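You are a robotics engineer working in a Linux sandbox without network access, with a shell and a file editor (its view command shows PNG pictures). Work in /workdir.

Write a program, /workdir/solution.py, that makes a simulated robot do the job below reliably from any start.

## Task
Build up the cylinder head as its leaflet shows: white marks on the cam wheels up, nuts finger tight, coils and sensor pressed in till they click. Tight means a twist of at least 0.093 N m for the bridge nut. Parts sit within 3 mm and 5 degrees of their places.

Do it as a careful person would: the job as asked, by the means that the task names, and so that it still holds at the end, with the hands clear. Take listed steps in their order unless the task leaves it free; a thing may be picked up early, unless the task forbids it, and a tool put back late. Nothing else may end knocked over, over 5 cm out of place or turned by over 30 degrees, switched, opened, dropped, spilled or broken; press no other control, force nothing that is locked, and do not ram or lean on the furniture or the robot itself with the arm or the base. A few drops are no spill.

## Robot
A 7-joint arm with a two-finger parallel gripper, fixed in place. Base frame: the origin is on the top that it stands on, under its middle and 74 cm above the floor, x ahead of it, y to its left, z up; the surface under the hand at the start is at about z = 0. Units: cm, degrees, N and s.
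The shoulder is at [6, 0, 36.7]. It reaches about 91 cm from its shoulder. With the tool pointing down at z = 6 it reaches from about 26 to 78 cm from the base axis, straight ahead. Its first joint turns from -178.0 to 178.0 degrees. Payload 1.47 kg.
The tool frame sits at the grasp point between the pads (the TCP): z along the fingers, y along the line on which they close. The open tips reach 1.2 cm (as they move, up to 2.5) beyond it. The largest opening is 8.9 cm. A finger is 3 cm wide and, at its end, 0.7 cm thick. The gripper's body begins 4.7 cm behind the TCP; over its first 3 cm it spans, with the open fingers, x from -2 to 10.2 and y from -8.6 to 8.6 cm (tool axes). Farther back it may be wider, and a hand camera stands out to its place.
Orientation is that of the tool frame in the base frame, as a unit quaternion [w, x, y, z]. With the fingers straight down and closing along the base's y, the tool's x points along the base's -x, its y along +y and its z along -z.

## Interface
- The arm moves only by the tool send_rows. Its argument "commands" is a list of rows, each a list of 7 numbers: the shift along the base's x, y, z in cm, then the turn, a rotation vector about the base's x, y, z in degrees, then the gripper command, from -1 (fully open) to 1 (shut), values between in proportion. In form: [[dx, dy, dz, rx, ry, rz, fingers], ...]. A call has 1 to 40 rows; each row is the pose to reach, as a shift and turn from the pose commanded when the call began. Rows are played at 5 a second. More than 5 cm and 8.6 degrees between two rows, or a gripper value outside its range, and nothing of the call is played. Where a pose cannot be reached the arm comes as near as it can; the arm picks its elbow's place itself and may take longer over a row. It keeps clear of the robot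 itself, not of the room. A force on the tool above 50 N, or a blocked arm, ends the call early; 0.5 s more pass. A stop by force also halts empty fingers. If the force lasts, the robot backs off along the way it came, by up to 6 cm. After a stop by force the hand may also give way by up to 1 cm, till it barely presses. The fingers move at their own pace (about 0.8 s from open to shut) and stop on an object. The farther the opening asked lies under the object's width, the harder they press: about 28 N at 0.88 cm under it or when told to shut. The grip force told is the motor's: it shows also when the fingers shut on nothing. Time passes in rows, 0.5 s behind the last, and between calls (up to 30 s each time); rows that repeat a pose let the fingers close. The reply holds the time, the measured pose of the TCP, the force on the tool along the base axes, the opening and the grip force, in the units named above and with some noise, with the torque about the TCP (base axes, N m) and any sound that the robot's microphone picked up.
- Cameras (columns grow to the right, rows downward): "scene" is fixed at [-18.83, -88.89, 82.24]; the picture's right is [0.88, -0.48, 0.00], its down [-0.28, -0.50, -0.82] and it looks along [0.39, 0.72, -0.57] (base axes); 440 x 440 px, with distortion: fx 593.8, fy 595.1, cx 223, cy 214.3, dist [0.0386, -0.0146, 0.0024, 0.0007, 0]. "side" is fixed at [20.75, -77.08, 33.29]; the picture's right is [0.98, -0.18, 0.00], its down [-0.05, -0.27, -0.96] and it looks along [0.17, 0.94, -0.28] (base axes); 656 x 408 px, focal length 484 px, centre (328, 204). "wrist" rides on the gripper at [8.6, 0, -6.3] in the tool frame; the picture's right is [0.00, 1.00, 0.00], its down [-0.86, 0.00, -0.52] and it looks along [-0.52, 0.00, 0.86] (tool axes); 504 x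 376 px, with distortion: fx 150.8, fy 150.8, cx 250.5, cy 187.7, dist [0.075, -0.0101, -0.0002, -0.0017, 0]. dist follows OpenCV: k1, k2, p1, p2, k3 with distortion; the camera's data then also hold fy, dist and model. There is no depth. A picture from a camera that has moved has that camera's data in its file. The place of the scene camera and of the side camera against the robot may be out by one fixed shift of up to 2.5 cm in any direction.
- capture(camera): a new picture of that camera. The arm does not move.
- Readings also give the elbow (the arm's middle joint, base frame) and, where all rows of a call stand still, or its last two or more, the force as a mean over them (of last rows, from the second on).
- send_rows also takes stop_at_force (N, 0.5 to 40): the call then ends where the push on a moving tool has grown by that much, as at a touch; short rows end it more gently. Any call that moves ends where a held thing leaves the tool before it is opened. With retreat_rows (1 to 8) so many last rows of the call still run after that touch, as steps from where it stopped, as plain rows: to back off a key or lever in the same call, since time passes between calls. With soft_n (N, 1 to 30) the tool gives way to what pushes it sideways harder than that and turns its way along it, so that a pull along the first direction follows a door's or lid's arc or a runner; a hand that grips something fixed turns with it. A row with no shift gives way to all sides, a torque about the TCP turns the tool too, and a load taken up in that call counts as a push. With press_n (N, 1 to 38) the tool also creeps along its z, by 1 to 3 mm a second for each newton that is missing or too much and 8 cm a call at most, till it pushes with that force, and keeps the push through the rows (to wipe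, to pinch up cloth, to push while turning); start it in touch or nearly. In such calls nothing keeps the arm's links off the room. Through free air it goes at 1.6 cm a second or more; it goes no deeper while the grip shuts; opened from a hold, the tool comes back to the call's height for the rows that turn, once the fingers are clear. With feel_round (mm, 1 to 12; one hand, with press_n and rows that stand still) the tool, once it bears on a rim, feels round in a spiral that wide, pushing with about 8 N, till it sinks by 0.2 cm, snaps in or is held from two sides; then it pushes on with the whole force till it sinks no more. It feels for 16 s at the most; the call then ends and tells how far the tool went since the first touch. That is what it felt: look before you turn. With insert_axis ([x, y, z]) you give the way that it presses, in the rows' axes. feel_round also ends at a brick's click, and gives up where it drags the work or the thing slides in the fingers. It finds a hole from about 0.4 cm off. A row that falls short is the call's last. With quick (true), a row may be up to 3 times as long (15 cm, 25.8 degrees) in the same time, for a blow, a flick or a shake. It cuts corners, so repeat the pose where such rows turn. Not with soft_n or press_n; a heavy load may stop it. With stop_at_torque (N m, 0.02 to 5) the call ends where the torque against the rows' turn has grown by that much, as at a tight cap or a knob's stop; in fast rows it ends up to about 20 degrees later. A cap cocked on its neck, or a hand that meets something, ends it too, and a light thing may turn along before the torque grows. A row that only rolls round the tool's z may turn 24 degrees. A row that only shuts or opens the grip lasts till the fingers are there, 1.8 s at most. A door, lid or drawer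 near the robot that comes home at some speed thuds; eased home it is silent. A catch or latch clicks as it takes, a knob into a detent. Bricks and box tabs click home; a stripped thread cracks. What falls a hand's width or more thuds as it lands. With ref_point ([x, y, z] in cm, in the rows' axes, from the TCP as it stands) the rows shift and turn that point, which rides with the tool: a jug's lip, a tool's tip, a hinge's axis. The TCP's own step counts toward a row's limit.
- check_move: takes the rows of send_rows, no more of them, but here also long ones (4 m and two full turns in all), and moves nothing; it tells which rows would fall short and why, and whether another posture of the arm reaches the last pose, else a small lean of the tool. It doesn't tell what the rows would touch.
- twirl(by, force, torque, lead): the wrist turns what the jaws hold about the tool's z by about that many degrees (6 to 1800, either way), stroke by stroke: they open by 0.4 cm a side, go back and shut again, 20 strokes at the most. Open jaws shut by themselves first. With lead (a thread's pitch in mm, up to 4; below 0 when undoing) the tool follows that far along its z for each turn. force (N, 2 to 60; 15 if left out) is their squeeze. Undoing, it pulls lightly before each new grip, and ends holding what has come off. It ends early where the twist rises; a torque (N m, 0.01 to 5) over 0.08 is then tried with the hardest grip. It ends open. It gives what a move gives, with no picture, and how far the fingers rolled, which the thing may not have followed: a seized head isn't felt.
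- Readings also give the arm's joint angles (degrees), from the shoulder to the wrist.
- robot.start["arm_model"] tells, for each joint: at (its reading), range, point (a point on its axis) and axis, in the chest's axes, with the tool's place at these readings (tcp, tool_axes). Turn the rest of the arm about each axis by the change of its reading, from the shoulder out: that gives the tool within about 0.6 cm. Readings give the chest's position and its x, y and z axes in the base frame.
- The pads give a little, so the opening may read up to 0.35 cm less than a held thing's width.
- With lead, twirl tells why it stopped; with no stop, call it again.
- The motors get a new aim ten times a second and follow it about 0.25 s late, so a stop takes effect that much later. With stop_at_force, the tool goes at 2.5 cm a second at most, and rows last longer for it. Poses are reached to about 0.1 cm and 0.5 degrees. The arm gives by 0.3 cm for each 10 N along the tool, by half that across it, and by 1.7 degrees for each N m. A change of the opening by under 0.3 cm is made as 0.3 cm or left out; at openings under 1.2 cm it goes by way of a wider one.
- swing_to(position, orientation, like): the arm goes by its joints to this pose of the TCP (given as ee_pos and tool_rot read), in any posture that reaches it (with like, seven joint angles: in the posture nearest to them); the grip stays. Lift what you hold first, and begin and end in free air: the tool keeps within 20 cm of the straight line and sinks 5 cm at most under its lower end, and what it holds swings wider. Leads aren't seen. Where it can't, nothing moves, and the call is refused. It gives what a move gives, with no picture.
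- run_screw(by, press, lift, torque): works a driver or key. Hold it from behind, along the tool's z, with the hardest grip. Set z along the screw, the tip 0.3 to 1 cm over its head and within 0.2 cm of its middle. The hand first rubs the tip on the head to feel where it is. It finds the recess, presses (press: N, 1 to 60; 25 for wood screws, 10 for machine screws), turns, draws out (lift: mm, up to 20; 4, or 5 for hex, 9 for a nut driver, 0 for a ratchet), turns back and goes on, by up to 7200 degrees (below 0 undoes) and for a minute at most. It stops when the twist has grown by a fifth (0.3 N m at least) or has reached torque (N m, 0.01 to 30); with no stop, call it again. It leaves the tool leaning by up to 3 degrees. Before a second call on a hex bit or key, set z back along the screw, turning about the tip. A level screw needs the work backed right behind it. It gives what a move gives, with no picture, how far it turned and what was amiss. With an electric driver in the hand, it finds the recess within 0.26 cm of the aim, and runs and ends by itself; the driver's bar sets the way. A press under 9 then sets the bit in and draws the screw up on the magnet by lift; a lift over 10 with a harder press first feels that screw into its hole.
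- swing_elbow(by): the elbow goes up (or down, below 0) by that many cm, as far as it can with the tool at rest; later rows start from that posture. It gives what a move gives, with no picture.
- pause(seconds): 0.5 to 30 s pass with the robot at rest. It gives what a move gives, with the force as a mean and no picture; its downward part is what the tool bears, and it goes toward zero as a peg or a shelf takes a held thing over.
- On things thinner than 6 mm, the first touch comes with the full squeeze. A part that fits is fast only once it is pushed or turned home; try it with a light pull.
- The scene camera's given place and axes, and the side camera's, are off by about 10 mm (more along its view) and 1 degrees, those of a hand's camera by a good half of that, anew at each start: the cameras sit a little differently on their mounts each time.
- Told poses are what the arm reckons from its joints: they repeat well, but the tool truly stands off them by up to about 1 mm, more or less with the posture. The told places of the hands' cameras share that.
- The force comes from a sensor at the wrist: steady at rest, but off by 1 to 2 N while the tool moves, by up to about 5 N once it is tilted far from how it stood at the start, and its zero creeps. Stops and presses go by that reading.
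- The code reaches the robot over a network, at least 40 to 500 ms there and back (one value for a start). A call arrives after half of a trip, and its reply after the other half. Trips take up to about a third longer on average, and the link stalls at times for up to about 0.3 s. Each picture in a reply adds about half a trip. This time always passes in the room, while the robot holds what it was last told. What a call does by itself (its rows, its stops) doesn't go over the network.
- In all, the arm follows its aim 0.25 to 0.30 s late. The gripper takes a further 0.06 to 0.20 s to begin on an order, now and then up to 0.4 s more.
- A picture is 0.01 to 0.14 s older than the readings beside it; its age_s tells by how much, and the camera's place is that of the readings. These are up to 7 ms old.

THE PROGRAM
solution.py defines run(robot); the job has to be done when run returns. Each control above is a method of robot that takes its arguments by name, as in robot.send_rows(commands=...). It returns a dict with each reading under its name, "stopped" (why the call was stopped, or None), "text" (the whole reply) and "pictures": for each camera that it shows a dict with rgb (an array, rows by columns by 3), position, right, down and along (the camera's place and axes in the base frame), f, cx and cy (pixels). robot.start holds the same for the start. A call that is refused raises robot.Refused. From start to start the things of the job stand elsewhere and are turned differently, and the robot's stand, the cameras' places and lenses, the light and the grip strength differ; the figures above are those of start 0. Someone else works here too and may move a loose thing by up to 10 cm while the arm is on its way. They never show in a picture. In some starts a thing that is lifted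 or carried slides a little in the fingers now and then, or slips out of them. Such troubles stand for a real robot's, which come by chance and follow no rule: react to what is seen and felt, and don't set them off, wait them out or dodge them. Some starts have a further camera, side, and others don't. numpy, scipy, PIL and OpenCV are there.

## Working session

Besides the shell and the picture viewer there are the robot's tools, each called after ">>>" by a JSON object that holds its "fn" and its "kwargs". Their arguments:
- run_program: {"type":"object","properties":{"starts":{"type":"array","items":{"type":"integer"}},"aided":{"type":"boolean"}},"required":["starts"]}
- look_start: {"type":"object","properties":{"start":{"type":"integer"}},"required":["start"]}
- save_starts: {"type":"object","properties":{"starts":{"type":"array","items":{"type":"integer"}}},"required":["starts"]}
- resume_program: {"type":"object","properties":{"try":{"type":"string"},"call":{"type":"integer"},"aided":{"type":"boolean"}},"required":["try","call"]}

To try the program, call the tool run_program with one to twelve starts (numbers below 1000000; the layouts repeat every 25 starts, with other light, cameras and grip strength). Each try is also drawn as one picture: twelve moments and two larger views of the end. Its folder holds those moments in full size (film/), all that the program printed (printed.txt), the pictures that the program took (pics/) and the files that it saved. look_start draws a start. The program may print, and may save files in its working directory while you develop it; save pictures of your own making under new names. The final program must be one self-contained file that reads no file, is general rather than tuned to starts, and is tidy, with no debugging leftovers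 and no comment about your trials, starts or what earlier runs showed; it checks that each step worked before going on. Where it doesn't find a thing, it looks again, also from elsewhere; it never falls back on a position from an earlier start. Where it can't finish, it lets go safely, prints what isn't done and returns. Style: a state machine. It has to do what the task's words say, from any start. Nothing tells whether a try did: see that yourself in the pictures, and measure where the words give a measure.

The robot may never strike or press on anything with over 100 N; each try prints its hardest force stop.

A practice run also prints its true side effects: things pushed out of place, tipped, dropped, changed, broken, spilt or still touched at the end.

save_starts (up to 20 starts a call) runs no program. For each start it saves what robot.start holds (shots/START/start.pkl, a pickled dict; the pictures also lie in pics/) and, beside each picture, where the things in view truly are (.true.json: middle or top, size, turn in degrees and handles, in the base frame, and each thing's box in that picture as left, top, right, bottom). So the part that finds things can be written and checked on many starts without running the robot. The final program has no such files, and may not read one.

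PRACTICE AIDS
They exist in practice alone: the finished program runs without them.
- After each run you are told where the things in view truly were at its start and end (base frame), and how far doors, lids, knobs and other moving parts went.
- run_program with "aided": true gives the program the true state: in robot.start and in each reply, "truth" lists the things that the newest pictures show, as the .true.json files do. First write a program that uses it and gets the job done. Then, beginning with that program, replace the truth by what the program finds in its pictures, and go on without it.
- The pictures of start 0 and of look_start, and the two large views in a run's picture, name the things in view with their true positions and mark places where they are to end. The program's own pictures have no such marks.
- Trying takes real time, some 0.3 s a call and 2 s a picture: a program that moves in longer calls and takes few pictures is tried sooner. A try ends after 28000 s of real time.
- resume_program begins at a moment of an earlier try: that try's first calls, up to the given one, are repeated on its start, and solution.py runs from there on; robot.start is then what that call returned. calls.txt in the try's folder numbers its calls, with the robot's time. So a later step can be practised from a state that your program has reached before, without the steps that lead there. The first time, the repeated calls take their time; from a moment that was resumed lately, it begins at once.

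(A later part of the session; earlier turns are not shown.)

>>> {"fn": "run_program", "kwargs": {"starts": [318,319,320,321,322,324,325,326,328,329,332,333]}}

```text
start 318: the program ran to its end; ended at 1026 s after 739 calls; force stops 0; side effects: none; picture: runs/050_start318/film.png
truly, at the start (base frame, cm): cylinder head middle [29.8, 9.5, 6.3], turned -88.0 degrees; bucket tappet middle [22.8, -9.5, 1.3], turned -84.0 degrees; bucket tappet middle [31.5, -30.7, 1.3], turned 31.0 degrees; bucket tappet middle [27.7, -19.7, 1.3], turned -160.0 degrees; bucket tappet middle [28.6, -43.5, 1.3], turned -123.0 degrees; bucket tappet middle [29.5, -10.7, 1.3], turned -136.0 degrees; bucket tappet middle [50.8, -41.0, 1.3], turned -70.0 degrees; bucket tappet middle [12.4, -38.4, 1.3], turned 106.0 degrees; bucket tappet middle [51.4, -17.2, 1.3], turned 54.0 degrees; inlet camshaft middle [33.4, 40.5, 4.0], turned -90.0 degrees; exhaust camshaft middle [56.3, 47.1, 2.3], turned 95.0 degrees; bearing bridge middle [16.1, 43.8, 1.1], turned -155.0 degrees; bridge nut middle [25.7, -31.8, 0.7], turned 116.0 degrees; bridge nut middle [27.4, -37.9, 0.7], turned -102.0 degrees; bridge nut middle [23.5, -38.8, 0.7], turned 19.0 degrees; bridge nut middle [33.9, -17.4, 0.7], turned 54.0 degrees
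truly, at the end (base frame, cm): cylinder head middle [29.8, 9.5, 6.3], turned -88.0 degrees; bucket tappet middle [25.8, 4.9, 6.7], turned -2.0 degrees; bucket tappet middle [25.3, 17.1, 6.7], turned 103.0 degrees; bucket tappet middle [33.9, 13.6, 6.7], turned -133.0 degrees; bucket tappet middle [25.5, 13.3, 6.7], turned 12.0 degrees; bucket tappet middle [25.6, 8.7, 6.7], turned -109.0 degrees; bucket tappet middle [34.0, 9.0, 6.7], turned 17.0 degrees; bucket tappet middle [33.7, 17.4, 6.7], turned -164.0 degrees; bucket tappet middle [2.2, 39.3, 1.4], turned 6.0 degrees; inlet camshaft middle [33.4, 40.5, 4.0], turned -90.0 degrees; exhaust camshaft middle [56.3, 47.1, 2.3], turned 95.0 degrees; bearing bridge middle [16.1, 43.8, 1.1], turned -155.0 degrees; bridge nut middle [25.7, -31.8, 0.7], turned 116.0 degrees; bridge nut middle [27.4, -37.9, 0.7], turned -102.0 degrees; bridge nut middle [23.5, -38.8, 0.7], turned 19.0 degrees; bridge nut middle [33.9, -17.4, 0.7], turned 54.0 degrees
pick: the tappet is not where it was
pick: the arm was stopped: stopped in row 4: the held thing left the tool; the commanded pose is now the measured one
pick: the tappet is out of reach
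pick: the tappet is out of reach
pick: the tappet is out of reach
pick: the tappet is out of reach
pick: the tappet is out of reach
pick: the tappet is out of reach
pick: the tappet is out of reach
pick: the tappet is out of reach
pick: the tappet is out of reach
pick: the tappet is out of reach
pick: the tappet is out of reach
pick: the tappet is out of reach
pick: the tappet is out of reach
pick: the tappet is out of reach
pick: the tappet is out of reach
pick: the tappet is out of reach
pick: the tappet is out of reach
pick: the tappet is out of reach
pick: the tappet is out of reach
pick: the tappet is out of reach
Not done: not fitted: tappet, inlet camshaft, exhaust camshaft, bridge, bridge, nut, nut, nut, nut, coil, coil, sensor

start 319: the program ran to its end; ended at 3660 s after 2052 calls; force stops 0; side effects: none; picture: runs/050_start319/film.png
truly, at the start (base frame, cm): cylinder head middle [27.2, 28.5, 6.3], turned -90.0 degrees; bucket tappet middle [35.0, 4.0, 1.3], turned 133.0 degrees; bucket tappet middle [42.5, -21.0, 1.3], turned 72.0 degrees; bucket tappet middle [7.1, -17.6, 1.3], turned 101.0 degrees; bucket tappet middle [42.0, 20.0, 1.3], turned -110.0 degrees; bucket tappet middle [35.2, -1.5, 1.3], turned -36.0 degrees; bucket tappet middle [22.9, -17.3, 1.3], turned -44.0 degrees; bucket tappet middle [54.3, 3.9, 1.3], turned -28.0 degrees; bucket tappet middle [30.0, -18.9, 1.3], turned 21.0 degrees; inlet camshaft middle [13.1, 71.2, 2.3], turned 11.0 degrees; exhaust camshaft middle [46.1, 66.3, 4.0], turned -100.0 degrees; bearing bridge middle [12.7, 48.2, 1.1], turned -87.0 degrees; bearing bridge middle [15.2, 57.2, 1.1], turned 59.0 degrees; bridge nut middle [43.3, 13.4, 0.7], turned 115.0 degrees; bridge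 nut middle [48.5, -3.0, 0.7], turned -81.0 degrees; bridge nut middle [34.6, -12.4, 0.7], turned -142.0 degrees
truly, at the end (base frame, cm): cylinder head middle [27.1, 28.5, 6.3], turned -90.0 degrees; bucket tappet middle [31.3, 27.9, 6.7], turned -94.0 degrees; bucket tappet middle [22.9, 36.3, 6.7], turned -113.0 degrees; bucket tappet middle [31.3, 24.1, 6.7], turned -71.0 degrees; bucket tappet middle [31.3, 36.3, 6.7], turned -128.0 degrees; bucket tappet middle [22.9, 27.9, 6.7], turned -95.0 degrees; bucket tappet middle [22.9, 24.1, 6.7], turned 156.0 degrees; bucket tappet middle [22.9, 32.5, 6.7], turned 89.0 degrees; bucket tappet middle [31.3, 32.6, 6.7], turned 41.0 degrees; inlet camshaft middle [22.9, 32.2, 9.6], turned -90.0 degrees; exhaust camshaft middle [31.3, 32.2, 9.6], turned -90.0 degrees; bearing bridge middle [27.0, 39.7, 10.7], turned 90.0 degrees; bearing bridge middle [27.1, 20.7, 10.7], turned -90.0 degrees; bridge nut middle [33.7, 20.7, 12.4], turned 51.0 degrees; bridge nut middle [20.5, 39.7, 12.4], turned 81.0 degrees; bridge nut middle [20.5, 20.7, 12.4], turned 79.0 degrees
pick: the nut is not where it was
The cylinder head is built up.

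start 320: the program ran to its end; ended at 3260 s after 2282 calls; force stops 0; side effects: none; picture: runs/050_start320/film.png
truly, at the start (base frame, cm): cylinder head middle [28.0, 18.3, 6.3], turned -90.0 degrees; bucket tappet middle [15.8, -29.9, 1.3], turned -35.0 degrees; bucket tappet middle [43.2, 16.1, 1.3], turned 62.0 degrees; bucket tappet middle [35.2, -13.5, 1.3], turned 8.0 degrees; bucket tappet middle [56.9, -6.1, 1.3], turned 50.0 degrees; bucket tappet middle [42.7, 2.6, 1.3], turned -174.0 degrees; bucket tappet middle [34.0, -5.4, 1.3], turned -158.0 degrees; bucket tappet middle [34.3, 1.8, 1.3], turned 173.0 degrees; bucket tappet middle [12.4, -23.7, 1.3], turned 79.0 degrees; inlet camshaft middle [30.8, 58.6, 4.0], turned -102.0 degrees; exhaust camshaft middle [53.7, 57.1, 2.3], turned 72.0 degrees; bearing bridge middle [30.5, 36.6, 1.1], turned -106.0 degrees; bearing bridge middle [4.7, 52.5, 1.1], turned -18.0 degrees; bridge nut middle [52.9, -20.8, 0.7], turned 132.0 degrees; bridge nut middle [27.0, -30.5, 0.7], turned 114.0 degrees; bridge nut middle [43.6, -31.2, 0.7], turned 156.0 degrees
truly, at the end (base frame, cm): cylinder head middle [28.0, 18.3, 6.3], turned -90.0 degrees; bucket tappet middle [23.8, 17.7, 6.7], turned 12.0 degrees; bucket tappet middle [23.8, 26.1, 6.7], turned -155.0 degrees; bucket tappet middle [32.2, 22.3, 6.7], turned -101.0 degrees; bucket tappet middle [23.8, 22.3, 6.7], turned -167.0 degrees; bucket tappet middle [32.2, 26.1, 6.7], turned -7.0 degrees; bucket tappet middle [32.2, 17.7, 6.7], turned -126.0 degrees; bucket tappet middle [23.8, 13.9, 6.7], turned -80.0 degrees; bucket tappet middle [32.2, 13.9, 6.7], turned -140.0 degrees; inlet camshaft middle [23.8, 22.1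, 9.6], turned -90.0 degrees; exhaust camshaft middle [32.2, 21.9, 9.6], turned -90.0 degrees; bearing bridge middle [28.0, 10.5, 10.7], turned 90.0 degrees; bearing bridge middle [28.0, 29.5, 10.7], turned -90.0 degrees; bridge nut middle [21.4, 10.5, 12.4], turned 135.0 degrees; bridge nut middle [34.6, 10.5, 12.4], turned 115.0 degrees; bridge nut middle [34.6, 29.5, 12.4], turned -134.0 degrees
start_nut: the nut's thread did not take
insert: the nut did not go in
insert: the nut did not go in
The cylinder head is built up.

start 321: the program ran to its end; ended at 3569 s after 2263 calls; force stops 0; side effects: none; picture: runs/050_start321/film.png
truly, at the start (base frame, cm): cylinder head middle [26.2, 19.8, 6.3], turned -91.0 degrees; bucket tappet middle [29.5, 2.8, 1.3], turned -92.0 degrees; bucket tappet middle [35.5, -0.6, 1.3], turned -142.0 degrees; bucket tappet middle [21.5, -16.0, 2.3], turned 90.0 degrees; bucket tappet middle [34.6, -20.5, 1.3], turned -134.0 degrees; bucket tappet middle [33.8, -10.2, 1.3], turned 148.0 degrees; bucket tappet middle [23.6, -35.8, 1.3], turned 49.0 degrees; bucket tappet middle [51.8, -5.1, 1.3], turned -86.0 degrees; bucket tappet middle [50.5, -27.7, 1.3], turned 162.0 degrees; inlet camshaft middle [31.8, 54.1, 4.0], turned -103.0 degrees; exhaust camshaft middle [53.7, 58.5, 2.3], turned -73.0 degrees; bearing bridge middle [7.6, 35.3, 1.1], turned -137.0 degrees; bearing bridge middle [15.3, 59.4, 1.1], turned 26.0 degrees; bridge nut middle [41.0, 22.5, 0.7], turned 62.0 degrees; bridge nut middle [33.5, -15.1, 0.7], turned 107.0 degrees; bridge nut middle [36.7, -30.7, 0.7], turned 116.0 degrees
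truly, at the end (base frame, cm): cylinder head middle [26.3, 19.8, 6.3], turned -91.0 degrees; bucket tappet middle [22.0, 15.5, 6.7], turned 2.0 degrees; bucket tappet middle [22.1, 19.3, 6.7], turned -180.0 degrees; bucket tappet middle [30.4, 15.4, 6.7], turned -141.0 degrees; bucket tappet middle [22.1, 23.9, 6.7], turned -42.0 degrees; bucket tappet middle [30.5, 23.7, 6.7], turned -126.0 degrees; bucket tappet middle [22.2, 27.7, 6.7], turned 177.0 degrees; bucket tappet middle [30.6, 27.5, 6.7], turned -51.0 degrees; bucket tappet middle [30.5, 19.1, 6.7], turned 130.0 degrees; inlet camshaft middle [22.1, 23.5, 9.6], turned -91.0 degrees; exhaust camshaft middle [30.5, 23.5, 9.6], turned -91.0 degrees; bearing bridge middle [26.4, 31.0, 10.7], turned 90.0 degrees; bearing bridge middle [26.2, 12.1, 10.7], turned -91.0 degrees; bridge nut middle [19.9, 31.1, 12.4], turned -175.0 degrees; bridge nut middle [19.6, 12.1, 12.4], turned 108.0 degrees; bridge nut middle [33.1, 30.9, 12.4], turned 22.0 degrees
pick: the tappet is not where it was
The cylinder head is built up.

start 322: the program ran to its end; ended at 3125 s after 2038 calls; force stops 0; side effects: none; picture: runs/050_start322/film.png
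truly, at the start (base frame, cm): cylinder head middle [33.0, 1.2, 6.3], turned -140.0 degrees; bucket tappet middle [-8.3, -25.5, 1.3], turned 175.0 degrees; bucket tappet middle [27.8, -22.7, 1.3], turned -111.0 degrees; bucket tappet middle [8.5, -18.5, 2.3], turned 39.0 degrees; bucket tappet middle [14.6, -35.3, 1.3], turned -13.0 degrees; bucket tappet middle [2.4, -32.9, 1.3], turned 91.0 degrees; bucket tappet middle [22.5, -24.7, 1.3], turned 136.0 degrees; bucket tappet middle [35.9, -46.2, 1.3], turned -88.0 degrees; bucket tappet middle [19.1, -31.3, 1.3], turned 148.0 degrees; inlet camshaft middle [67.8, 19.3, 4.0], turned -119.0 degrees; exhaust camshaft middle [75.9, 14.9, 4.0], turned -119.0 degrees; bearing bridge middle [55.8, 26.9, 1.1], turned -51.0 degrees; bearing bridge middle [44.2, 20.3, 1.1], turned 33.0 degrees; bridge nut middle [35.9, -22.4, 0.7], turned -152.0 degrees; bridge nut middle [33.8, -17.8, 0.7], turned -21.0 degrees; bridge nut middle [40.5, -19.7, 0.7], turned 126.0 degrees
truly, at the end (base frame, cm): cylinder head middle [33.0, 1.2, 6.3], turned -140.0 degrees; bucket tappet middle [35.2, -2.4, 6.7], turned -124.0 degrees; bucket tappet middle [38.8, 0.5, 6.7], turned -174.0 degrees; bucket tappet middle [32.3, -4.8, 6.7], turned 174.0 degrees; bucket tappet middle [36.3, 9.4, 6.7], turned 78.0 degrees; bucket tappet middle [33.4, 7.0, 6.7], turned -165.0 degrees; bucket tappet middle [29.9, 4.1, 6.7], turned -158.0 degrees; bucket tappet middle [26.9, 1.6, 6.7], turned 83.0 degrees; bucket tappet middle [41.7, 2.9, 6.7], turned 56.0 degrees; inlet camshaft middle [33.2, 6.8, 9.6], turned -140.0 degrees; exhaust camshaft middle [38.6, 0.3, 9.6], turned -140.0 degrees; bearing bridge middle [27.0, -3.8, 10.7], turned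 -140.0 degrees; bearing bridge middle [41.7, 8.3, 10.7], turned -141.0 degrees; bridge nut middle [45.8, 3.2, 12.4], turned -101.0 degrees; bridge nut middle [22.8, 1.3, 12.4], turned -89.0 degrees; bridge nut middle [31.2, -8.8, 12.4], turned 26.0 degrees
insert: the tappet slid in the fingers
pick: the arm was stopped: stopped in row 5: the held thing left the tool; the commanded pose is now the measured one
pick: the arm was stopped: stopped in row 4: the held thing left the tool; the commanded pose is now the measured one
The cylinder head is built up.

start 324: the program ran to its end; ended at 4617 s after 2859 calls; force stops 0; side effects: none; picture: runs/050_start324/film.png
truly, at the start (base frame, cm): cylinder head middle [27.5, 23.8, 6.3], turned -78.0 degrees; bucket tappet middle [37.7, 4.7, 1.3], turned 107.0 degrees; bucket tappet middle [35.0, -22.1, 1.3], turned 119.0 degrees; bucket tappet middle [26.5, -30.5, 1.3], turned 166.0 degrees; bucket tappet middle [9.7, -28.2, 1.3], turned -71.0 degrees; bucket tappet middle [36.0, -30.3, 1.3], turned -109.0 degrees; bucket tappet middle [35.1, -13.1, 1.3], turned 67.0 degrees; bucket tappet middle [44.3, 10.2, 1.3], turned -91.0 degrees; bucket tappet middle [21.3, 3.1, 1.3], turned 169.0 degrees; inlet camshaft middle [20.5, 58.1, 2.3], turned 0.0 degrees; exhaust camshaft middle [51.1, 63.1, 2.2], turned 140.0 degrees; bearing bridge middle [12.8, 50.2, 1.1], turned -74.0 degrees; bearing bridge middle [3.9, 27.4, 1.1], turned 166.0 degrees; bridge nut middle [46.5, -32.7, 0.7], turned -25.0 degrees; bridge nut middle [29.2, 6.7, 0.7], turned 44.0 degrees; bridge nut middle [49.8, -19.0, 0.7], turned -11.0 degrees
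truly, at the end (base frame, cm): cylinder head middle [27.5, 23.7, 6.3], turned -78.0 degrees; bucket tappet middle [23.6, 22.3, 6.7], turned -135.0 degrees; bucket tappet middle [30.8, 28.5, 6.7], turned -115.0 degrees; bucket tappet middle [22.6, 26.8, 6.7], turned 124.0 degrees; bucket tappet middle [24.3, 18.5, 6.7], turned -95.0 degrees; bucket tappet middle [21.8, 30.5, 6.7], turned 36.0 degrees; bucket tappet middle [31.8, 24.0, 6.7], turned 19.0 degrees; bucket tappet middle [30.0, 32.2, 6.7], turned 92.0 degrees; bucket tappet middle [32.5, 20.3, 6.7], turned -90.0 degrees; inlet camshaft middle [22.7, 26.4, 9.6], turned -78.0 degrees; exhaust camshaft middle [30.9, 28.1, 9.6], turned -78.0 degrees; bearing bridge middle [25.3, 34.7, 10.7], turned 102.0 degrees; bearing bridge middle [29.2, 16.0, 10.7], turned 102.0 degrees; bridge nut middle [31.7, 36.0, 12.4], turned -3.0 degrees; bridge nut middle [22.7, 14.7, 12.4], turned 126.0 degrees; bridge nut middle [18.8, 33.3, 12.4], turned 155.0 degrees
pick: the arm was stopped: stopped in row 4: the held thing left the tool; the commanded pose is now the measured one
push: the exhaust camshaft was pushed out, to be gripped
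push: the coil was pushed out, to be gripped
The cylinder head is built up.

start 325: the program ran to its end; ended at 3179 s after 1969 calls; force stops 0; side effects: none; picture: runs/050_start325/film.png
truly, at the start (base frame, cm): cylinder head middle [28.0, 18.3, 6.3], turned -90.0 degrees; bucket tappet middle [42.9, 1.4, 1.3], turned 63.0 degrees; bucket tappet middle [27.9, -31.1, 1.3], turned 45.0 degrees; bucket tappet middle [21.5, -22.0, 2.3], turned 42.0 degrees; bucket tappet middle [34.5, -15.9, 1.3], turned -17.0 degrees; bucket tappet middle [33.8, -4.0, 1.3], turned -166.0 degrees; bucket tappet middle [29.0, 1.7, 1.3], turned 43.0 degrees; bucket tappet middle [22.1, -32.4, 1.3], turned -42.0 degrees; bucket tappet middle [56.7, -5.3, 1.3], turned 19.0 degrees; inlet camshaft middle [30.5, 57.1, 4.0], turned -81.0 degrees; exhaust camshaft middle [39.6, 58.6, 4.0], turned -81.0 degrees; bearing bridge middle [16.1, 50.4, 1.1], turned 133.0 degrees; bearing bridge middle [15.5, 38.2, 1.1], turned -67.0 degrees; bridge nut middle [44.3, 19.4, 0.7], turned -124.0 degrees; bridge nut middle [50.5, -16.6, 0.7], turned -129.0 degrees; bridge nut middle [51.7, -6.0, 0.7], turned -33.0 degrees
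truly, at the end (base frame, cm): cylinder head middle [28.0, 18.4, 6.3], turned -90.0 degrees; bucket tappet middle [32.2, 26.2, 6.7], turned 65.0 degrees; bucket tappet middle [23.8, 26.1, 6.7], turned 72.0 degrees; bucket tappet middle [23.8, 13.9, 6.7], turned -171.0 degrees; bucket tappet middle [23.8, 17.7, 6.7], turned 100.0 degrees; bucket tappet middle [32.2, 17.8, 6.7], turned -69.0 degrees; bucket tappet middle [32.2, 14.0, 6.7], turned 37.0 degrees; bucket tappet middle [23.8, 22.3, 6.7], turned 26.0 degrees; bucket tappet middle [32.2, 22.4, 6.7], turned 126.0 degrees; inlet camshaft middle [23.8, 22.0, 9.6], turned -90.0 degrees; exhaust camshaft middle [32.2, 22.1, 9.6], turned -90.0 degrees; bearing bridge middle [28.0, 10.6, 10.7], turned 90.0 degrees; bearing bridge middle [28.0, 29.6, 10.7], turned -90.0 degrees; bridge nut middle [21.4, 29.6, 12.4], turned -35.0 degrees; bridge nut middle [34.6, 29.6, 12.4], turned -117.0 degrees; bridge nut middle [34.6, 10.6, 12.4], turned 48.0 degrees
The cylinder head is built up.

start 326: the program ran to its end; ended at 3259 s after 1928 calls; force stops 0; side effects: none; picture: runs/050_start326/film.png
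truly, at the start (base frame, cm): cylinder head middle [31.7, 4.0, 6.3], turned -91.0 degrees; bucket tappet middle [26.9, -14.3, 1.3], turned 76.0 degrees; bucket tappet middle [31.1, -25.6, 1.3], turned 17.0 degrees; bucket tappet middle [18.6, -40.6, 1.3], turned -94.0 degrees; bucket tappet middle [7.3, -45.1, 1.3], turned 30.0 degrees; bucket tappet middle [35.4, -19.5, 1.3], turned 69.0 degrees; bucket tappet middle [53.2, -34.1, 1.3], turned 49.0 degrees; bucket tappet middle [26.8, -50.1, 1.3], turned 172.0 degrees; bucket tappet middle [36.5, -48.9, 1.3], turned -63.0 degrees; inlet camshaft middle [31.3, 36.7, 4.0], turned -76.0 degrees; exhaust camshaft middle [40.2, 38.8, 4.0], turned -76.0 degrees; bearing bridge middle [8.0, 25.5, 1.1], turned -94.0 degrees; bearing bridge middle [7.1, 37.1, 1.1], turned -59.0 degrees; bridge nut middle [46.7, -48.3, 0.7], turned -170.0 degrees; bridge nut middle [43.3, -12.3, 0.7], turned 89.0 degrees; bridge nut middle [44.1, -19.7, 0.7], turned 157.0 degrees
truly, at the end (base frame, cm): cylinder head middle [31.7, 4.0, 6.3], turned -91.0 degrees; bucket tappet middle [35.8, -0.5, 6.7], turned -70.0 degrees; bucket tappet middle [27.6, 8.1, 6.7], turned 124.0 degrees; bucket tappet middle [27.7, 11.9, 6.7], turned 77.0 degrees; bucket tappet middle [36.1, 11.7, 6.7], turned 114.0 degrees; bucket tappet middle [36.0, 7.9, 6.7], turned 28.0 degrees; bucket tappet middle [27.4, -0.3, 6.7], turned 83.0 degrees; bucket tappet middle [27.5, 3.5, 6.7], turned -113.0 degrees; bucket tappet middle [35.9, 3.3, 6.7], turned -116.0 degrees; inlet camshaft middle [27.6, 7.9, 9.6], turned -91.0 degrees; exhaust camshaft middle [36.0, 7.6, 9.6], turned -91.0 degrees; bearing bridge middle [31.6, -3.8, 10.7], turned -91.0 degrees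; bearing bridge middle [32.0, 15.3, 10.7], turned -91.0 degrees; bridge nut middle [38.6, 15.0, 12.4], turned -103.0 degrees; bridge nut middle [38.1, -4.0, 12.4], turned 134.0 degrees; bridge nut middle [25.4, 15.3, 12.4], turned -90.0 degrees
push: the bridge was pushed out, to be gripped
pick: the nut is not where it was
The cylinder head is built up.

start 328: the program ran to its end; ended at 3585 s after 2282 calls; force stops 0; side effects: none; picture: runs/050_start328/film.png
truly, at the start (base frame, cm): cylinder head middle [25.6, 18.9, 6.3], turned -88.0 degrees; bucket tappet middle [56.9, -12.8, 1.3], turned 141.0 degrees; bucket tappet middle [23.7, -34.4, 1.3], turned -10.0 degrees; bucket tappet middle [32.6, -17.1, 1.3], turned 71.0 degrees; bucket tappet middle [31.9, -9.8, 1.3], turned 103.0 degrees; bucket tappet middle [50.0, -13.2, 1.3], turned -116.0 degrees; bucket tappet middle [45.1, -36.9, 1.3], turned -9.0 degrees; bucket tappet middle [8.5, -23.8, 1.3], turned -5.0 degrees; bucket tappet middle [39.5, 0.7, 1.3], turned 127.0 degrees; inlet camshaft middle [33.6, 48.0, 4.0], turned -90.0 degrees; exhaust camshaft middle [42.8, 48.0, 4.0], turned -90.0 degrees; bearing bridge middle [1.2, 44.3, 1.1], turned -78.0 degrees; bearing bridge middle [20.8, 38.1, 1.1], turned 91.0 degrees; bridge nut middle [44.3, 17.0, 0.7], turned -79.0 degrees; bridge nut middle [40.5, -3.7, 0.7], turned 176.0 degrees; bridge nut middle [36.2, -11.4, 0.7], turned -20.0 degrees
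truly, at the end (base frame, cm): cylinder head middle [25.6, 18.9, 6.3], turned -88.0 degrees; bucket tappet middle [21.4, 18.1, 6.7], turned -23.0 degrees; bucket tappet middle [21.2, 26.5, 6.7], turned 150.0 degrees; bucket tappet middle [29.6, 23.0, 6.7], turned 172.0 degrees; bucket tappet middle [21.5, 14.4, 6.7], turned -168.0 degrees; bucket tappet middle [29.5, 26.8, 6.7], turned 163.0 degrees; bucket tappet middle [29.8, 18.4, 6.7], turned 28.0 degrees; bucket tappet middle [29.9, 14.6, 6.7], turned -5.0 degrees; bucket tappet middle [21.3, 22.8, 6.7], turned -15.0 degrees; inlet camshaft middle [21.3, 22.4, 9.6], turned -88.0 degrees; exhaust camshaft middle [29.7, 22.7, 9.6], turned -88.0 degrees; bearing bridge middle [25.3, 30.1, 10.7], turned 92.0 degrees; bearing bridge middle [25.8, 11.0, 10.7], turned 92.0 degrees; bridge nut middle [18.6, 29.9, 12.4], turned 94.0 degrees; bridge nut middle [31.8, 30.2, 12.4], turned -8.0 degrees; bridge nut middle [19.2, 10.9, 12.4], turned -129.0 degrees
pick: the arm was stopped: stopped in row 1: the held thing left the tool; the commanded pose is now the measured one
start_nut: the nut's thread did not take
insert: the nut did not go in
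insert: the nut did not go in
pick: the nut is not where it was
The cylinder head is built up.

start 329: the program ran to its end; ended at 3551 s after 1954 calls; force stops 0; side effects: none; picture: runs/050_start329/film.png
truly, at the start (base frame, cm): cylinder head middle [28.0, 13.3, 6.3], turned -90.0 degrees; bucket tappet middle [35.0, -14.9, 1.3], turned -53.0 degrees; bucket tappet middle [50.9, -14.6, 1.3], turned -90.0 degrees; bucket tappet middle [31.7, -3.2, 1.3], turned -121.0 degrees; bucket tappet middle [35.5, -28.8, 1.3], turned -170.0 degrees; bucket tappet middle [42.0, 0.7, 1.3], turned -27.0 degrees; bucket tappet middle [23.0, -40.8, 1.3], turned 175.0 degrees; bucket tappet middle [36.7, -35.1, 1.3], turned -140.0 degrees; bucket tappet middle [33.2, -21.6, 1.3], turned 4.0 degrees; inlet camshaft middle [36.4, 50.4, 4.0], turned -90.0 degrees; exhaust camshaft middle [55.2, 57.1, 2.3], turned 59.0 degrees; bearing bridge middle [6.9, 41.5, 1.1], turned -104.0 degrees; bearing bridge middle [27.8, 38.7, 1.1], turned 9.0 degrees; bridge nut middle [42.1, 18.4, 0.7], turned -71.0 degrees; bridge nut middle [18.4, -38.6, 0.7], turned 32.0 degrees; bridge nut middle [33.1, -16.9, 0.7], turned 50.0 degrees
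truly, at the end (base frame, cm): cylinder head middle [28.0, 13.3, 6.3], turned -90.0 degrees; bucket tappet middle [23.8, 8.9, 6.7], turned -18.0 degrees; bucket tappet middle [32.2, 17.3, 6.7], turned 48.0 degrees; bucket tappet middle [32.2, 8.9, 6.7], turned 69.0 degrees; bucket tappet middle [23.8, 21.1, 6.7], turned -110.0 degrees; bucket tappet middle [23.8, 12.7, 6.7], turned 44.0 degrees; bucket tappet middle [32.2, 21.1, 6.7], turned -113.0 degrees; bucket tappet middle [23.8, 17.3, 6.7], turned -30.0 degrees; bucket tappet middle [32.2, 12.7, 6.7], turned 4.0 degrees; inlet camshaft middle [23.8, 16.9, 9.6], turned -90.0 degrees; exhaust camshaft middle [32.2, 17.0, 9.6], turned -90.0 degrees; bearing bridge middle [27.9, 24.5, 10.7], turned 90.0 degrees; bearing bridge middle [28.1, 5.5, 10.7], turned -90.0 degrees; bridge nut middle [21.4, 24.5, 12.4], turned 142.0 degrees; bridge nut middle [34.6, 5.5, 12.4], turned -15.0 degrees; bridge nut middle [34.6, 24.5, 12.4], turned 39.0 degrees
The cylinder head is built up.

start 332: the program ran to its end; ended at 3289 s after 2114 calls; force stops 0; side effects: none; picture: runs/050_start332/film.png
truly, at the start (base frame, cm): cylinder head middle [24.6, 19.1, 6.3], turned -83.0 degrees; bucket tappet middle [40.0, 8.7, 1.3], turned 130.0 degrees; bucket tappet middle [34.5, -1.6, 1.3], turned 143.0 degrees; bucket tappet middle [21.5, -10.0, 2.3], turned 143.0 degrees; bucket tappet middle [32.5, -34.4, 1.3], turned -15.0 degrees; bucket tappet middle [34.1, -9.5, 1.3], turned -175.0 degrees; bucket tappet middle [57.1, -4.5, 1.3], turned -69.0 degrees; bucket tappet middle [34.1, -21.4, 1.3], turned -12.0 degrees; bucket tappet middle [8.6, -24.1, 1.3], turned -174.0 degrees; inlet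 camshaft middle [14.4, 54.6, 2.3], turned -8.0 degrees; exhaust camshaft middle [42.0, 53.6, 2.9], turned -171.0 degrees; bearing bridge middle [14.1, 38.5, 1.1], turned 111.0 degrees; bearing bridge middle [5.9, 45.7, 1.1], turned 97.0 degrees; bridge nut middle [48.4, -15.6, 0.7], turned -74.0 degrees; bridge nut middle [41.0, 0.4, 0.7], turned -99.0 degrees; bridge nut middle [39.5, -26.0, 0.7], turned 51.0 degrees
truly, at the end (base frame, cm): cylinder head middle [24.6, 19.2, 6.3], turned -83.0 degrees; bucket tappet middle [20.0, 22.6, 6.7], turned -129.0 degrees; bucket tappet middle [28.9, 19.1, 6.7], turned 109.0 degrees; bucket tappet middle [29.3, 15.3, 6.7], turned -95.0 degrees; bucket tappet middle [19.5, 26.4, 6.7], turned 126.0 degrees; bucket tappet middle [20.5, 18.1, 6.7], turned -143.0 degrees; bucket tappet middle [28.3, 23.7, 6.7], turned 49.0 degrees; bucket tappet middle [27.8, 27.5, 6.7], turned -109.0 degrees; bucket tappet middle [21.0, 14.3, 6.7], turned -16.0 degrees; inlet camshaft middle [20.0, 22.3, 9.6], turned -83.0 degrees; exhaust camshaft middle [28.3, 23.5, 9.6], turned -83.0 degrees; bearing bridge middle [25.6, 11.5, 10.7], turned -83.0 degrees; bearing bridge middle [23.3, 30.3, 10.7], turned -82.0 degrees; bridge nut middle [29.8, 31.1, 12.4], turned -89.0 degrees; bridge nut middle [19.0, 10.7, 12.4], turned -56.0 degrees; bridge nut middle [16.7, 29.5, 12.4], turned 130.0 degrees
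carry: the arm was stopped: the held thing left the tool; the commanded pose is now the measured one
pick: the coil lies differently
insert: the coil slid in the fingers
The cylinder head is built up.

start 333: the program ran to its end; ended at 3080 s after 1974 calls; force stops 0; side effects: none; picture: runs/050_start333/film.png
truly, at the start (base frame, cm): cylinder head middle [31.0, 7.9, 6.3], turned -91.0 degrees; bucket tappet middle [34.4, -43.2, 1.3], turned 121.0 degrees; bucket tappet middle [15.9, -16.4, 2.3], turned 94.0 degrees; bucket tappet middle [30.9, -36.8, 1.3], turned -47.0 degrees; bucket tappet middle [22.9, -45.4, 1.3], turned -117.0 degrees; bucket tappet middle [18.2, -36.2, 1.3], turned 88.0 degrees; bucket tappet middle [52.7, -15.5, 1.3], turned -46.0 degrees; bucket tappet middle [32.0, -28.6, 1.3], turned -123.0 degrees; bucket tappet middle [54.4, -36.7, 1.3], turned 5.0 degrees; inlet camshaft middle [33.5, 37.1, 4.0], turned -87.0 degrees; exhaust camshaft middle [53.7, 49.7, 2.3], turned 106.0 degrees; bearing bridge middle [20.6, 31.5, 1.1], turned 131.0 degrees; bearing bridge middle [11.7, 49.2, 1.1], turned 17.0 degrees; bridge nut middle [44.0, -7.9, 0.7], turned -63.0 degrees; bridge nut middle [35.6, -9.7, 0.7], turned 38.0 degrees; bridge nut middle [50.1, -34.9, 0.7], turned -91.0 degrees
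truly, at the end (base frame, cm): cylinder head middle [30.9, 7.9, 6.3], turned -92.0 degrees; bucket tappet middle [35.1, 7.2, 6.7], turned -175.0 degrees; bucket tappet middle [35.0, 3.4, 6.7], turned -139.0 degrees; bucket tappet middle [26.9, 15.8, 6.7], turned 95.0 degrees; bucket tappet middle [35.2, 11.8, 6.7], turned 22.0 degrees; bucket tappet middle [26.8, 12.1, 6.7], turned 171.0 degrees; bucket tappet middle [26.7, 7.4, 6.7], turned 24.0 degrees; bucket tappet middle [35.4, 15.6, 6.7], turned -107.0 degrees; bucket tappet middle [26.6, 3.6, 6.7], turned -165.0 degrees; inlet camshaft middle [26.8, 11.8, 9.6], turned -92.0 degrees; exhaust camshaft middle [35.2, 11.5, 9.6], turned -92.0 degrees; bearing bridge middle [31.3, 19.1, 10.7], turned 89.0 degrees; bearing bridge middle [30.7, 0.1, 10.7], turned -92.0 degrees; bridge nut middle [24.1, 0.3, 12.4], turned 95.0 degrees; bridge nut middle [37.3, 0.0, 12.4], turned 94.0 degrees; bridge nut middle [37.8, 18.9, 12.4], turned 0.0 degrees
pick: the tappet was not gripped as planned
The cylinder head is built up.
```

```bash
cd /workdir; grep -l Traceback runs/050_*/log.txt; grep -h "  met" runs/050_*/log.txt | cut -c1-150; n=$(grep -n "left the tool" runs/050_start318/log.txt | head -1 | cut -d: -f1); sed -n "$((n-10)),\$p" runs/050_start318/log.txt | cut -c1-330 | head -90
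```

```text
  head 0.76 [-0.05 -0.07 -0.02] 
  check 1 0.82 [-0.00 0.02 -0.14] 0.00 
READ_MARKS #256 t400 cpu40 m209
CHOOSE #256 t400 cpu40 m209
  plan 2 tappet [51.4 -17.35 1.30]  2.01 w 2.80 lean 15 15
PICK #256 t400 cpu41 m209
  confirm 0.92 0.98 [51.4 -17.29 1.30] [0.02 0.07 0.00] 
  confirm 0.91 1.00 [51.4 -17.29 1.30] [-0.03 -0.00 0.00] 
  shut 2.76 2.80 [0.01 0.02 -0.04] [0.10 -0.40 0.80]
  hand ref 277 0.69 2.76 
    stopped send_rows 279 stopped in row 4: the held thing left the tool; the commanded pose is now the measured one [51.4 -17.33 7.85] 0.00
! pick: the arm was stopped: stopped in row 4: the held thing left the tool; the commanded pose is now the measured one
RECOVER #279 t433 cpu41 m209
CHOOSE #283 t438 cpu41 m209
SEARCH #283 t438 cpu41 m209
  scene 5 tap:0.87 coi:0.82 cam:0.64 inl:0.71 exh:0.69 coi:0.81 sen:0.76 bri:0.83 tap:0.67 nut:0.84
CHOOSE #303 t463 cpu42 m209
EXAMINE #303 t463 cpu42 m209
  ends 0.06 0.06
  first 90.00 0.52 [0.06 0.01 0.10]
  ends 0.06 0.09
  examined tappet 3 tilt 90.00 score 0.48 [53.9 -15.55 1.40] 
CHOOSE #328 t513 cpu43 m209
  plan 2 tappet [28.5 -43.5 1.30]  1.97 w 2.80 lean 15 15
PICK #328 t513 cpu44 m209
  confirm 0.86 0.98 [28.6 -43.6 1.30] [0.04 -0.05 0.00] 
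  confirm 0.86 1.00 [28.6 -43.6 1.30] [-0.01 -0.02 0.00] 
  shut 2.79 2.80 [0.01 0.01 -0.02] [0.10 -0.60 0.40]
  hand ref 347 0.76 2.79 
CARRY #350 t544 cpu45 m209
  hand now 352 0.70 2.79 
INSERT #357 t552 cpu45 m209
  hand now 359 0.90 2.79 
  hand now 363 0.93 2.79 
  head 0.55 [0.03 -0.03 0.04] 
  lowered False -0.00 [-1.00 0.50 -0.40] 2.79
CHECK #373 t572 cpu45 m209
  head 0.70 [0.02 -0.06 -0.02] 
  check 1 0.94 [-0.02 -0.02 -0.09] 0.00 
READ_MARKS #375 t573 cpu45 m209
CHOOSE #375 t573 cpu45 m209
  plan 3 tappet [27.7 -19.87 1.30]  1.24 w 2.80 lean 0 0
PICK #375 t573 cpu45 m209
  confirm 0.94 0.98 [27.7 -19.75 1.30] [-0.05 0.12 0.00] 
  confirm 0.93 0.98 [27.7 -19.76 1.30] [0.04 -0.01 0.00] 
  shut 2.76 2.80 [-0.01 0.04 -0.00] [-0.50 -0.20 0.90]
  hand ref 395 0.94 2.76 
CARRY #398 t604 cpu46 m209
  hand now 400 0.91 2.76 
INSERT #403 t609 cpu46 m209
  hand now 405 0.41 SLID [-0.00 -0.05 -0.44] [0.22 0.22 0.00] 2.76 
  hand now 409 0.96 2.76 
  head 0.58 [-0.02 -0.04 0.05] 
  lowered False 0.05 [-0.10 -0.40 0.20] 2.76
CHECK #419 t629 cpu46 m209
  head 0.76 [-0.05 -0.07 -0.00] 
  check 1 0.74 [-0.02 0.07 -0.15] 0.00 
READ_MARKS #421 t630 cpu46 m209
CHOOSE #421 t630 cpu46 m209
  plan 4 tappet [29.5 -10.82 1.30]  1.97 w 2.80 lean 15 15
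PICK #421 t630 cpu47 m209
  confirm 0.96 0.98 [29.5 -10.77 1.30] [0.01 0.05 0.00] 
  confirm 0.96 1.00 [29.5 -10.76 1.30] [-0.05 0.01 0.00] 
  shut 2.79 2.80 [-0.00 -0.01 0.06] [-0.40 -0.10 0.80]
  hand ref 440 0.91 2.79 
CARRY #443 t660 cpu48 m209
  hand now 445 0.93 2.79 
INSERT #448 t664 cpu48 m209
  hand now 450 0.95 2.79 
  hand now 454 0.96 2.79 
  head 0.53 [0.02 -0.01 0.06] 
  lowered False 0.02 [-0.40 -0.20 0.20] 2.79
CHECK #464 t685 cpu48 m209
  head 0.63 [-0.01 0.01 -0.04] 
  check 1 0.94 [0.00 -0.02 -0.03] 0.00 
READ_MARKS #466 t686 cpu48 m209
CHOOSE #466 t686 cpu48 m209
  plan 5 tappet [50.8 -41.0 1.30]  1.27 w 2.80 lean 0 0
PICK #466 t686 cpu49 m209
  confirm 0.95 0.98 [50.8 -41.0 1.30] [0.01 0.02 0.00] 
  confirm 0.93 0.95 [50.8 -41.0 1.30] [-0.01 -0.05 0.00] 
  shut 2.79 2.80 [-0.03 -0.07 -0.01] [0.20 -0.40 0.40]
  hand ref 486 0.96 2.79 
CARRY #489 t719 cpu49 m209
  hand now 491 0.18 SLID [-0.06 -0.02 -1.02] [0.11 0.08 -0.00] 2.79 
INSERT #494 t724 cpu49 m209
  hand now 496 0.82 2.79 
  hand now 500 0.91 2.79 
  head 0.61 [-0.01 0.01 0.03] 
  lowered False 0.00 [0.00 -0.40 0.00] 2.79
```

```bash
cd /workdir; n=$(grep -n "out of reach" runs/050_start318/log.txt | head -1 | cut -d: -f1); sed -n "$((n-22)),$((n+40))p" runs/050_start318/log.txt | cut -c1-330; grep -n -B8 -A8 "not where it was" runs/050_start318/log.txt | cut -c1-200
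```

```text
  confirm 0.66 0.89 [53.9 -15.60 1.40] [0.05 -0.05 0.00] 
  confirm 0.64 0.78 [54.0 -15.54 1.40] [0.03 0.06 0.00] 
  shut 2.79 2.80 [-0.02 -0.01 0.06] [0.20 -0.10 0.10]
  hand ref 575 0.50 2.79 
CARRY #578 t838 cpu55 m209
  hand now 580 0.54 2.79 
SET_DOWN #584 t844 cpu56 m209
  hand now 588 0.62 2.79 
  down [0.02 0.00 0.03] stopped in row 14: the force on the tool changed by as much as was asked; the commanded pose now lies on the row's line, as far along as the tool got
CHOOSE #598 t865 cpu56 m209
SEARCH #598 t865 cpu56 m209
  scene 5 tap:0.87 coi:0.82 cam:0.64 inl:0.71 exh:0.69 coi:0.81 sen:0.76 bri:0.83 tap:0.63 nut:0.84
CHOOSE #614 t884 cpu57 m209
EXAMINE #614 t884 cpu57 m209
  ends 0.06 0.06
  first 90.00 0.34 [0.12 -0.07 0.10]
  ends 0.14 0.02
  examined tappet 5 tilt 90.00 score 0.47 [2.18 39.2 1.40] 
CHOOSE #658 t963 cpu59 m209
  plan 7 tappet [2.18 39.2 1.40] STAGE t0 h0.0 5.83 w 2.80 lean 30 60
PICK #658 t963 cpu59 m209
    check_move: would fall short: row 5 (row 5: the arm would meet the robot's body; short by 1.1 cm and 0.0 degrees; another posture of the arm reaches the last pose)
! pick: the tappet is out of reach
RECOVER #662 t971 cpu59 m209
CHOOSE #664 t973 cpu59 m209
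  plan 7 tappet [2.18 39.2 1.40] STAGE t0 h0.0 6.83 w 2.80 lean 30 60
PICK #664 t973 cpu60 m209
    check_move: would fall short: row 5 (row 5: the arm would meet the robot's body; short by 2.1 cm and 0.0 degrees; another posture of the arm reaches the last pose)
! pick: the tappet is out of reach
RECOVER #666 t974 cpu60 m209
CHOOSE #668 t975 cpu60 m209
  plan 7 tappet [2.18 39.2 1.40] STAGE t0 h0.0 7.83 w 2.80 lean 30 60
PICK #668 t975 cpu61 m209
    check_move: would fall short: row 5 (row 5: the arm would meet the robot's body; short by 1.1 cm and 0.0 degrees; another posture of the arm reaches the last pose)
! pick: the tappet is out of reach
RECOVER #670 t977 cpu61 m209
CHOOSE #672 t978 cpu61 m209
  plan 7 tappet [2.18 39.2 1.40] STAGE t0 h0.0 8.83 w 2.80 lean 30 60
PICK #672 t978 cpu62 m209
    check_move: would fall short: row 5 (row 5: the arm would meet the robot's body; short by 1.1 cm and 0.0 degrees; another posture of the arm reaches the last pose)
! pick: the tappet is out of reach
RECOVER #674 t980 cpu62 m209
CHOOSE #676 t981 cpu62 m209
  plan 7 tappet [2.18 39.2 1.40] STAGE t0 h0.0 9.83 w 2.80 lean 30 60
PICK #676 t981 cpu62 m209
    check_move: would fall short: row 5 (row 5: the arm would meet the robot's body; short by 1.1 cm and 0.0 degrees; another posture of the arm reaches the last pose)
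! pick: the tappet is out of reach
RECOVER #678 t983 cpu62 m209
CHOOSE #680 t984 cpu62 m209
  plan 7 tappet [2.18 39.2 1.40] STAGE t0 h0.0 10.83 w 2.80 lean 30 60
PICK #680 t984 cpu63 m209
    check_move: would fall short: row 5 (row 5: the arm would meet the robot's body; short by 1.1 cm and 0.0 degrees; another posture of the arm reaches the last pose)
! pick: the tappet is out of reach
RECOVER #682 t985 cpu63 m209
CHOOSE #684 t986 cpu63 m209
  plan 7 tappet [2.18 39.2 1.40] STAGE t0 h0.0 11.83 w 2.80 lean 30 60
PICK #684 t986 cpu64 m209
    check_move: would fall short: row 5 (row 5: the arm would meet the robot's body; short by 2.3 cm and 0.0 degrees; another posture of the arm reaches the last pose)
! pick: the tappet is out of reach
RECOVER #686 t988 cpu64 m209
CHOOSE #688 t989 cpu64 m209
  plan 7 tappet [2.18 39.2 1.40] STAGE t0 h0.0 12.83 w 2.80 lean 30 60
PICK #688 t989 cpu65 m209
19-  head 0.77 [0.03 -0.07 -0.00] 
20-  check 1 0.69 [0.01 0.02 -0.26] 0.00 
21-READ_MARKS #132 t205 cpu35 m209
22-CHOOSE #132 t205 cpu35 m209
23-  plan 1 tappet [12.34 -38.3 1.30]  1.26 w 2.80 lean 0 0
24-PICK #132 t205 cpu36 m209
25-  confirm 0.92 0.98 [12.40 -38.3 1.30] [0.06 0.01 0.00] 
26-  confirm 0.50 0.47 [12.40 -38.3 1.30] [0.00 -0.01 0.00] 
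27:! pick: the tappet is not where it was
28-RECOVER #142 t222 cpu36 m209
29-CHOOSE #146 t227 cpu36 m209
30-SEARCH #146 t227 cpu36 m209
31-  scene 5 tap:0.87 coi:0.82 cam:0.64 inl:0.71 exh:0.69 coi:0.81 sen:0.76 bri:0.83 tap:0.85 nut:0.84
32-CHOOSE #164 t256 cpu37 m209
33-EXAMINE #164 t256 cpu37 m209
34-  first 0.00 0.59 [0.02 0.05 0.00]
35-  examined tappet 5 tilt 0.00 score 0.77 [3.11 -36.4 1.30] 
```

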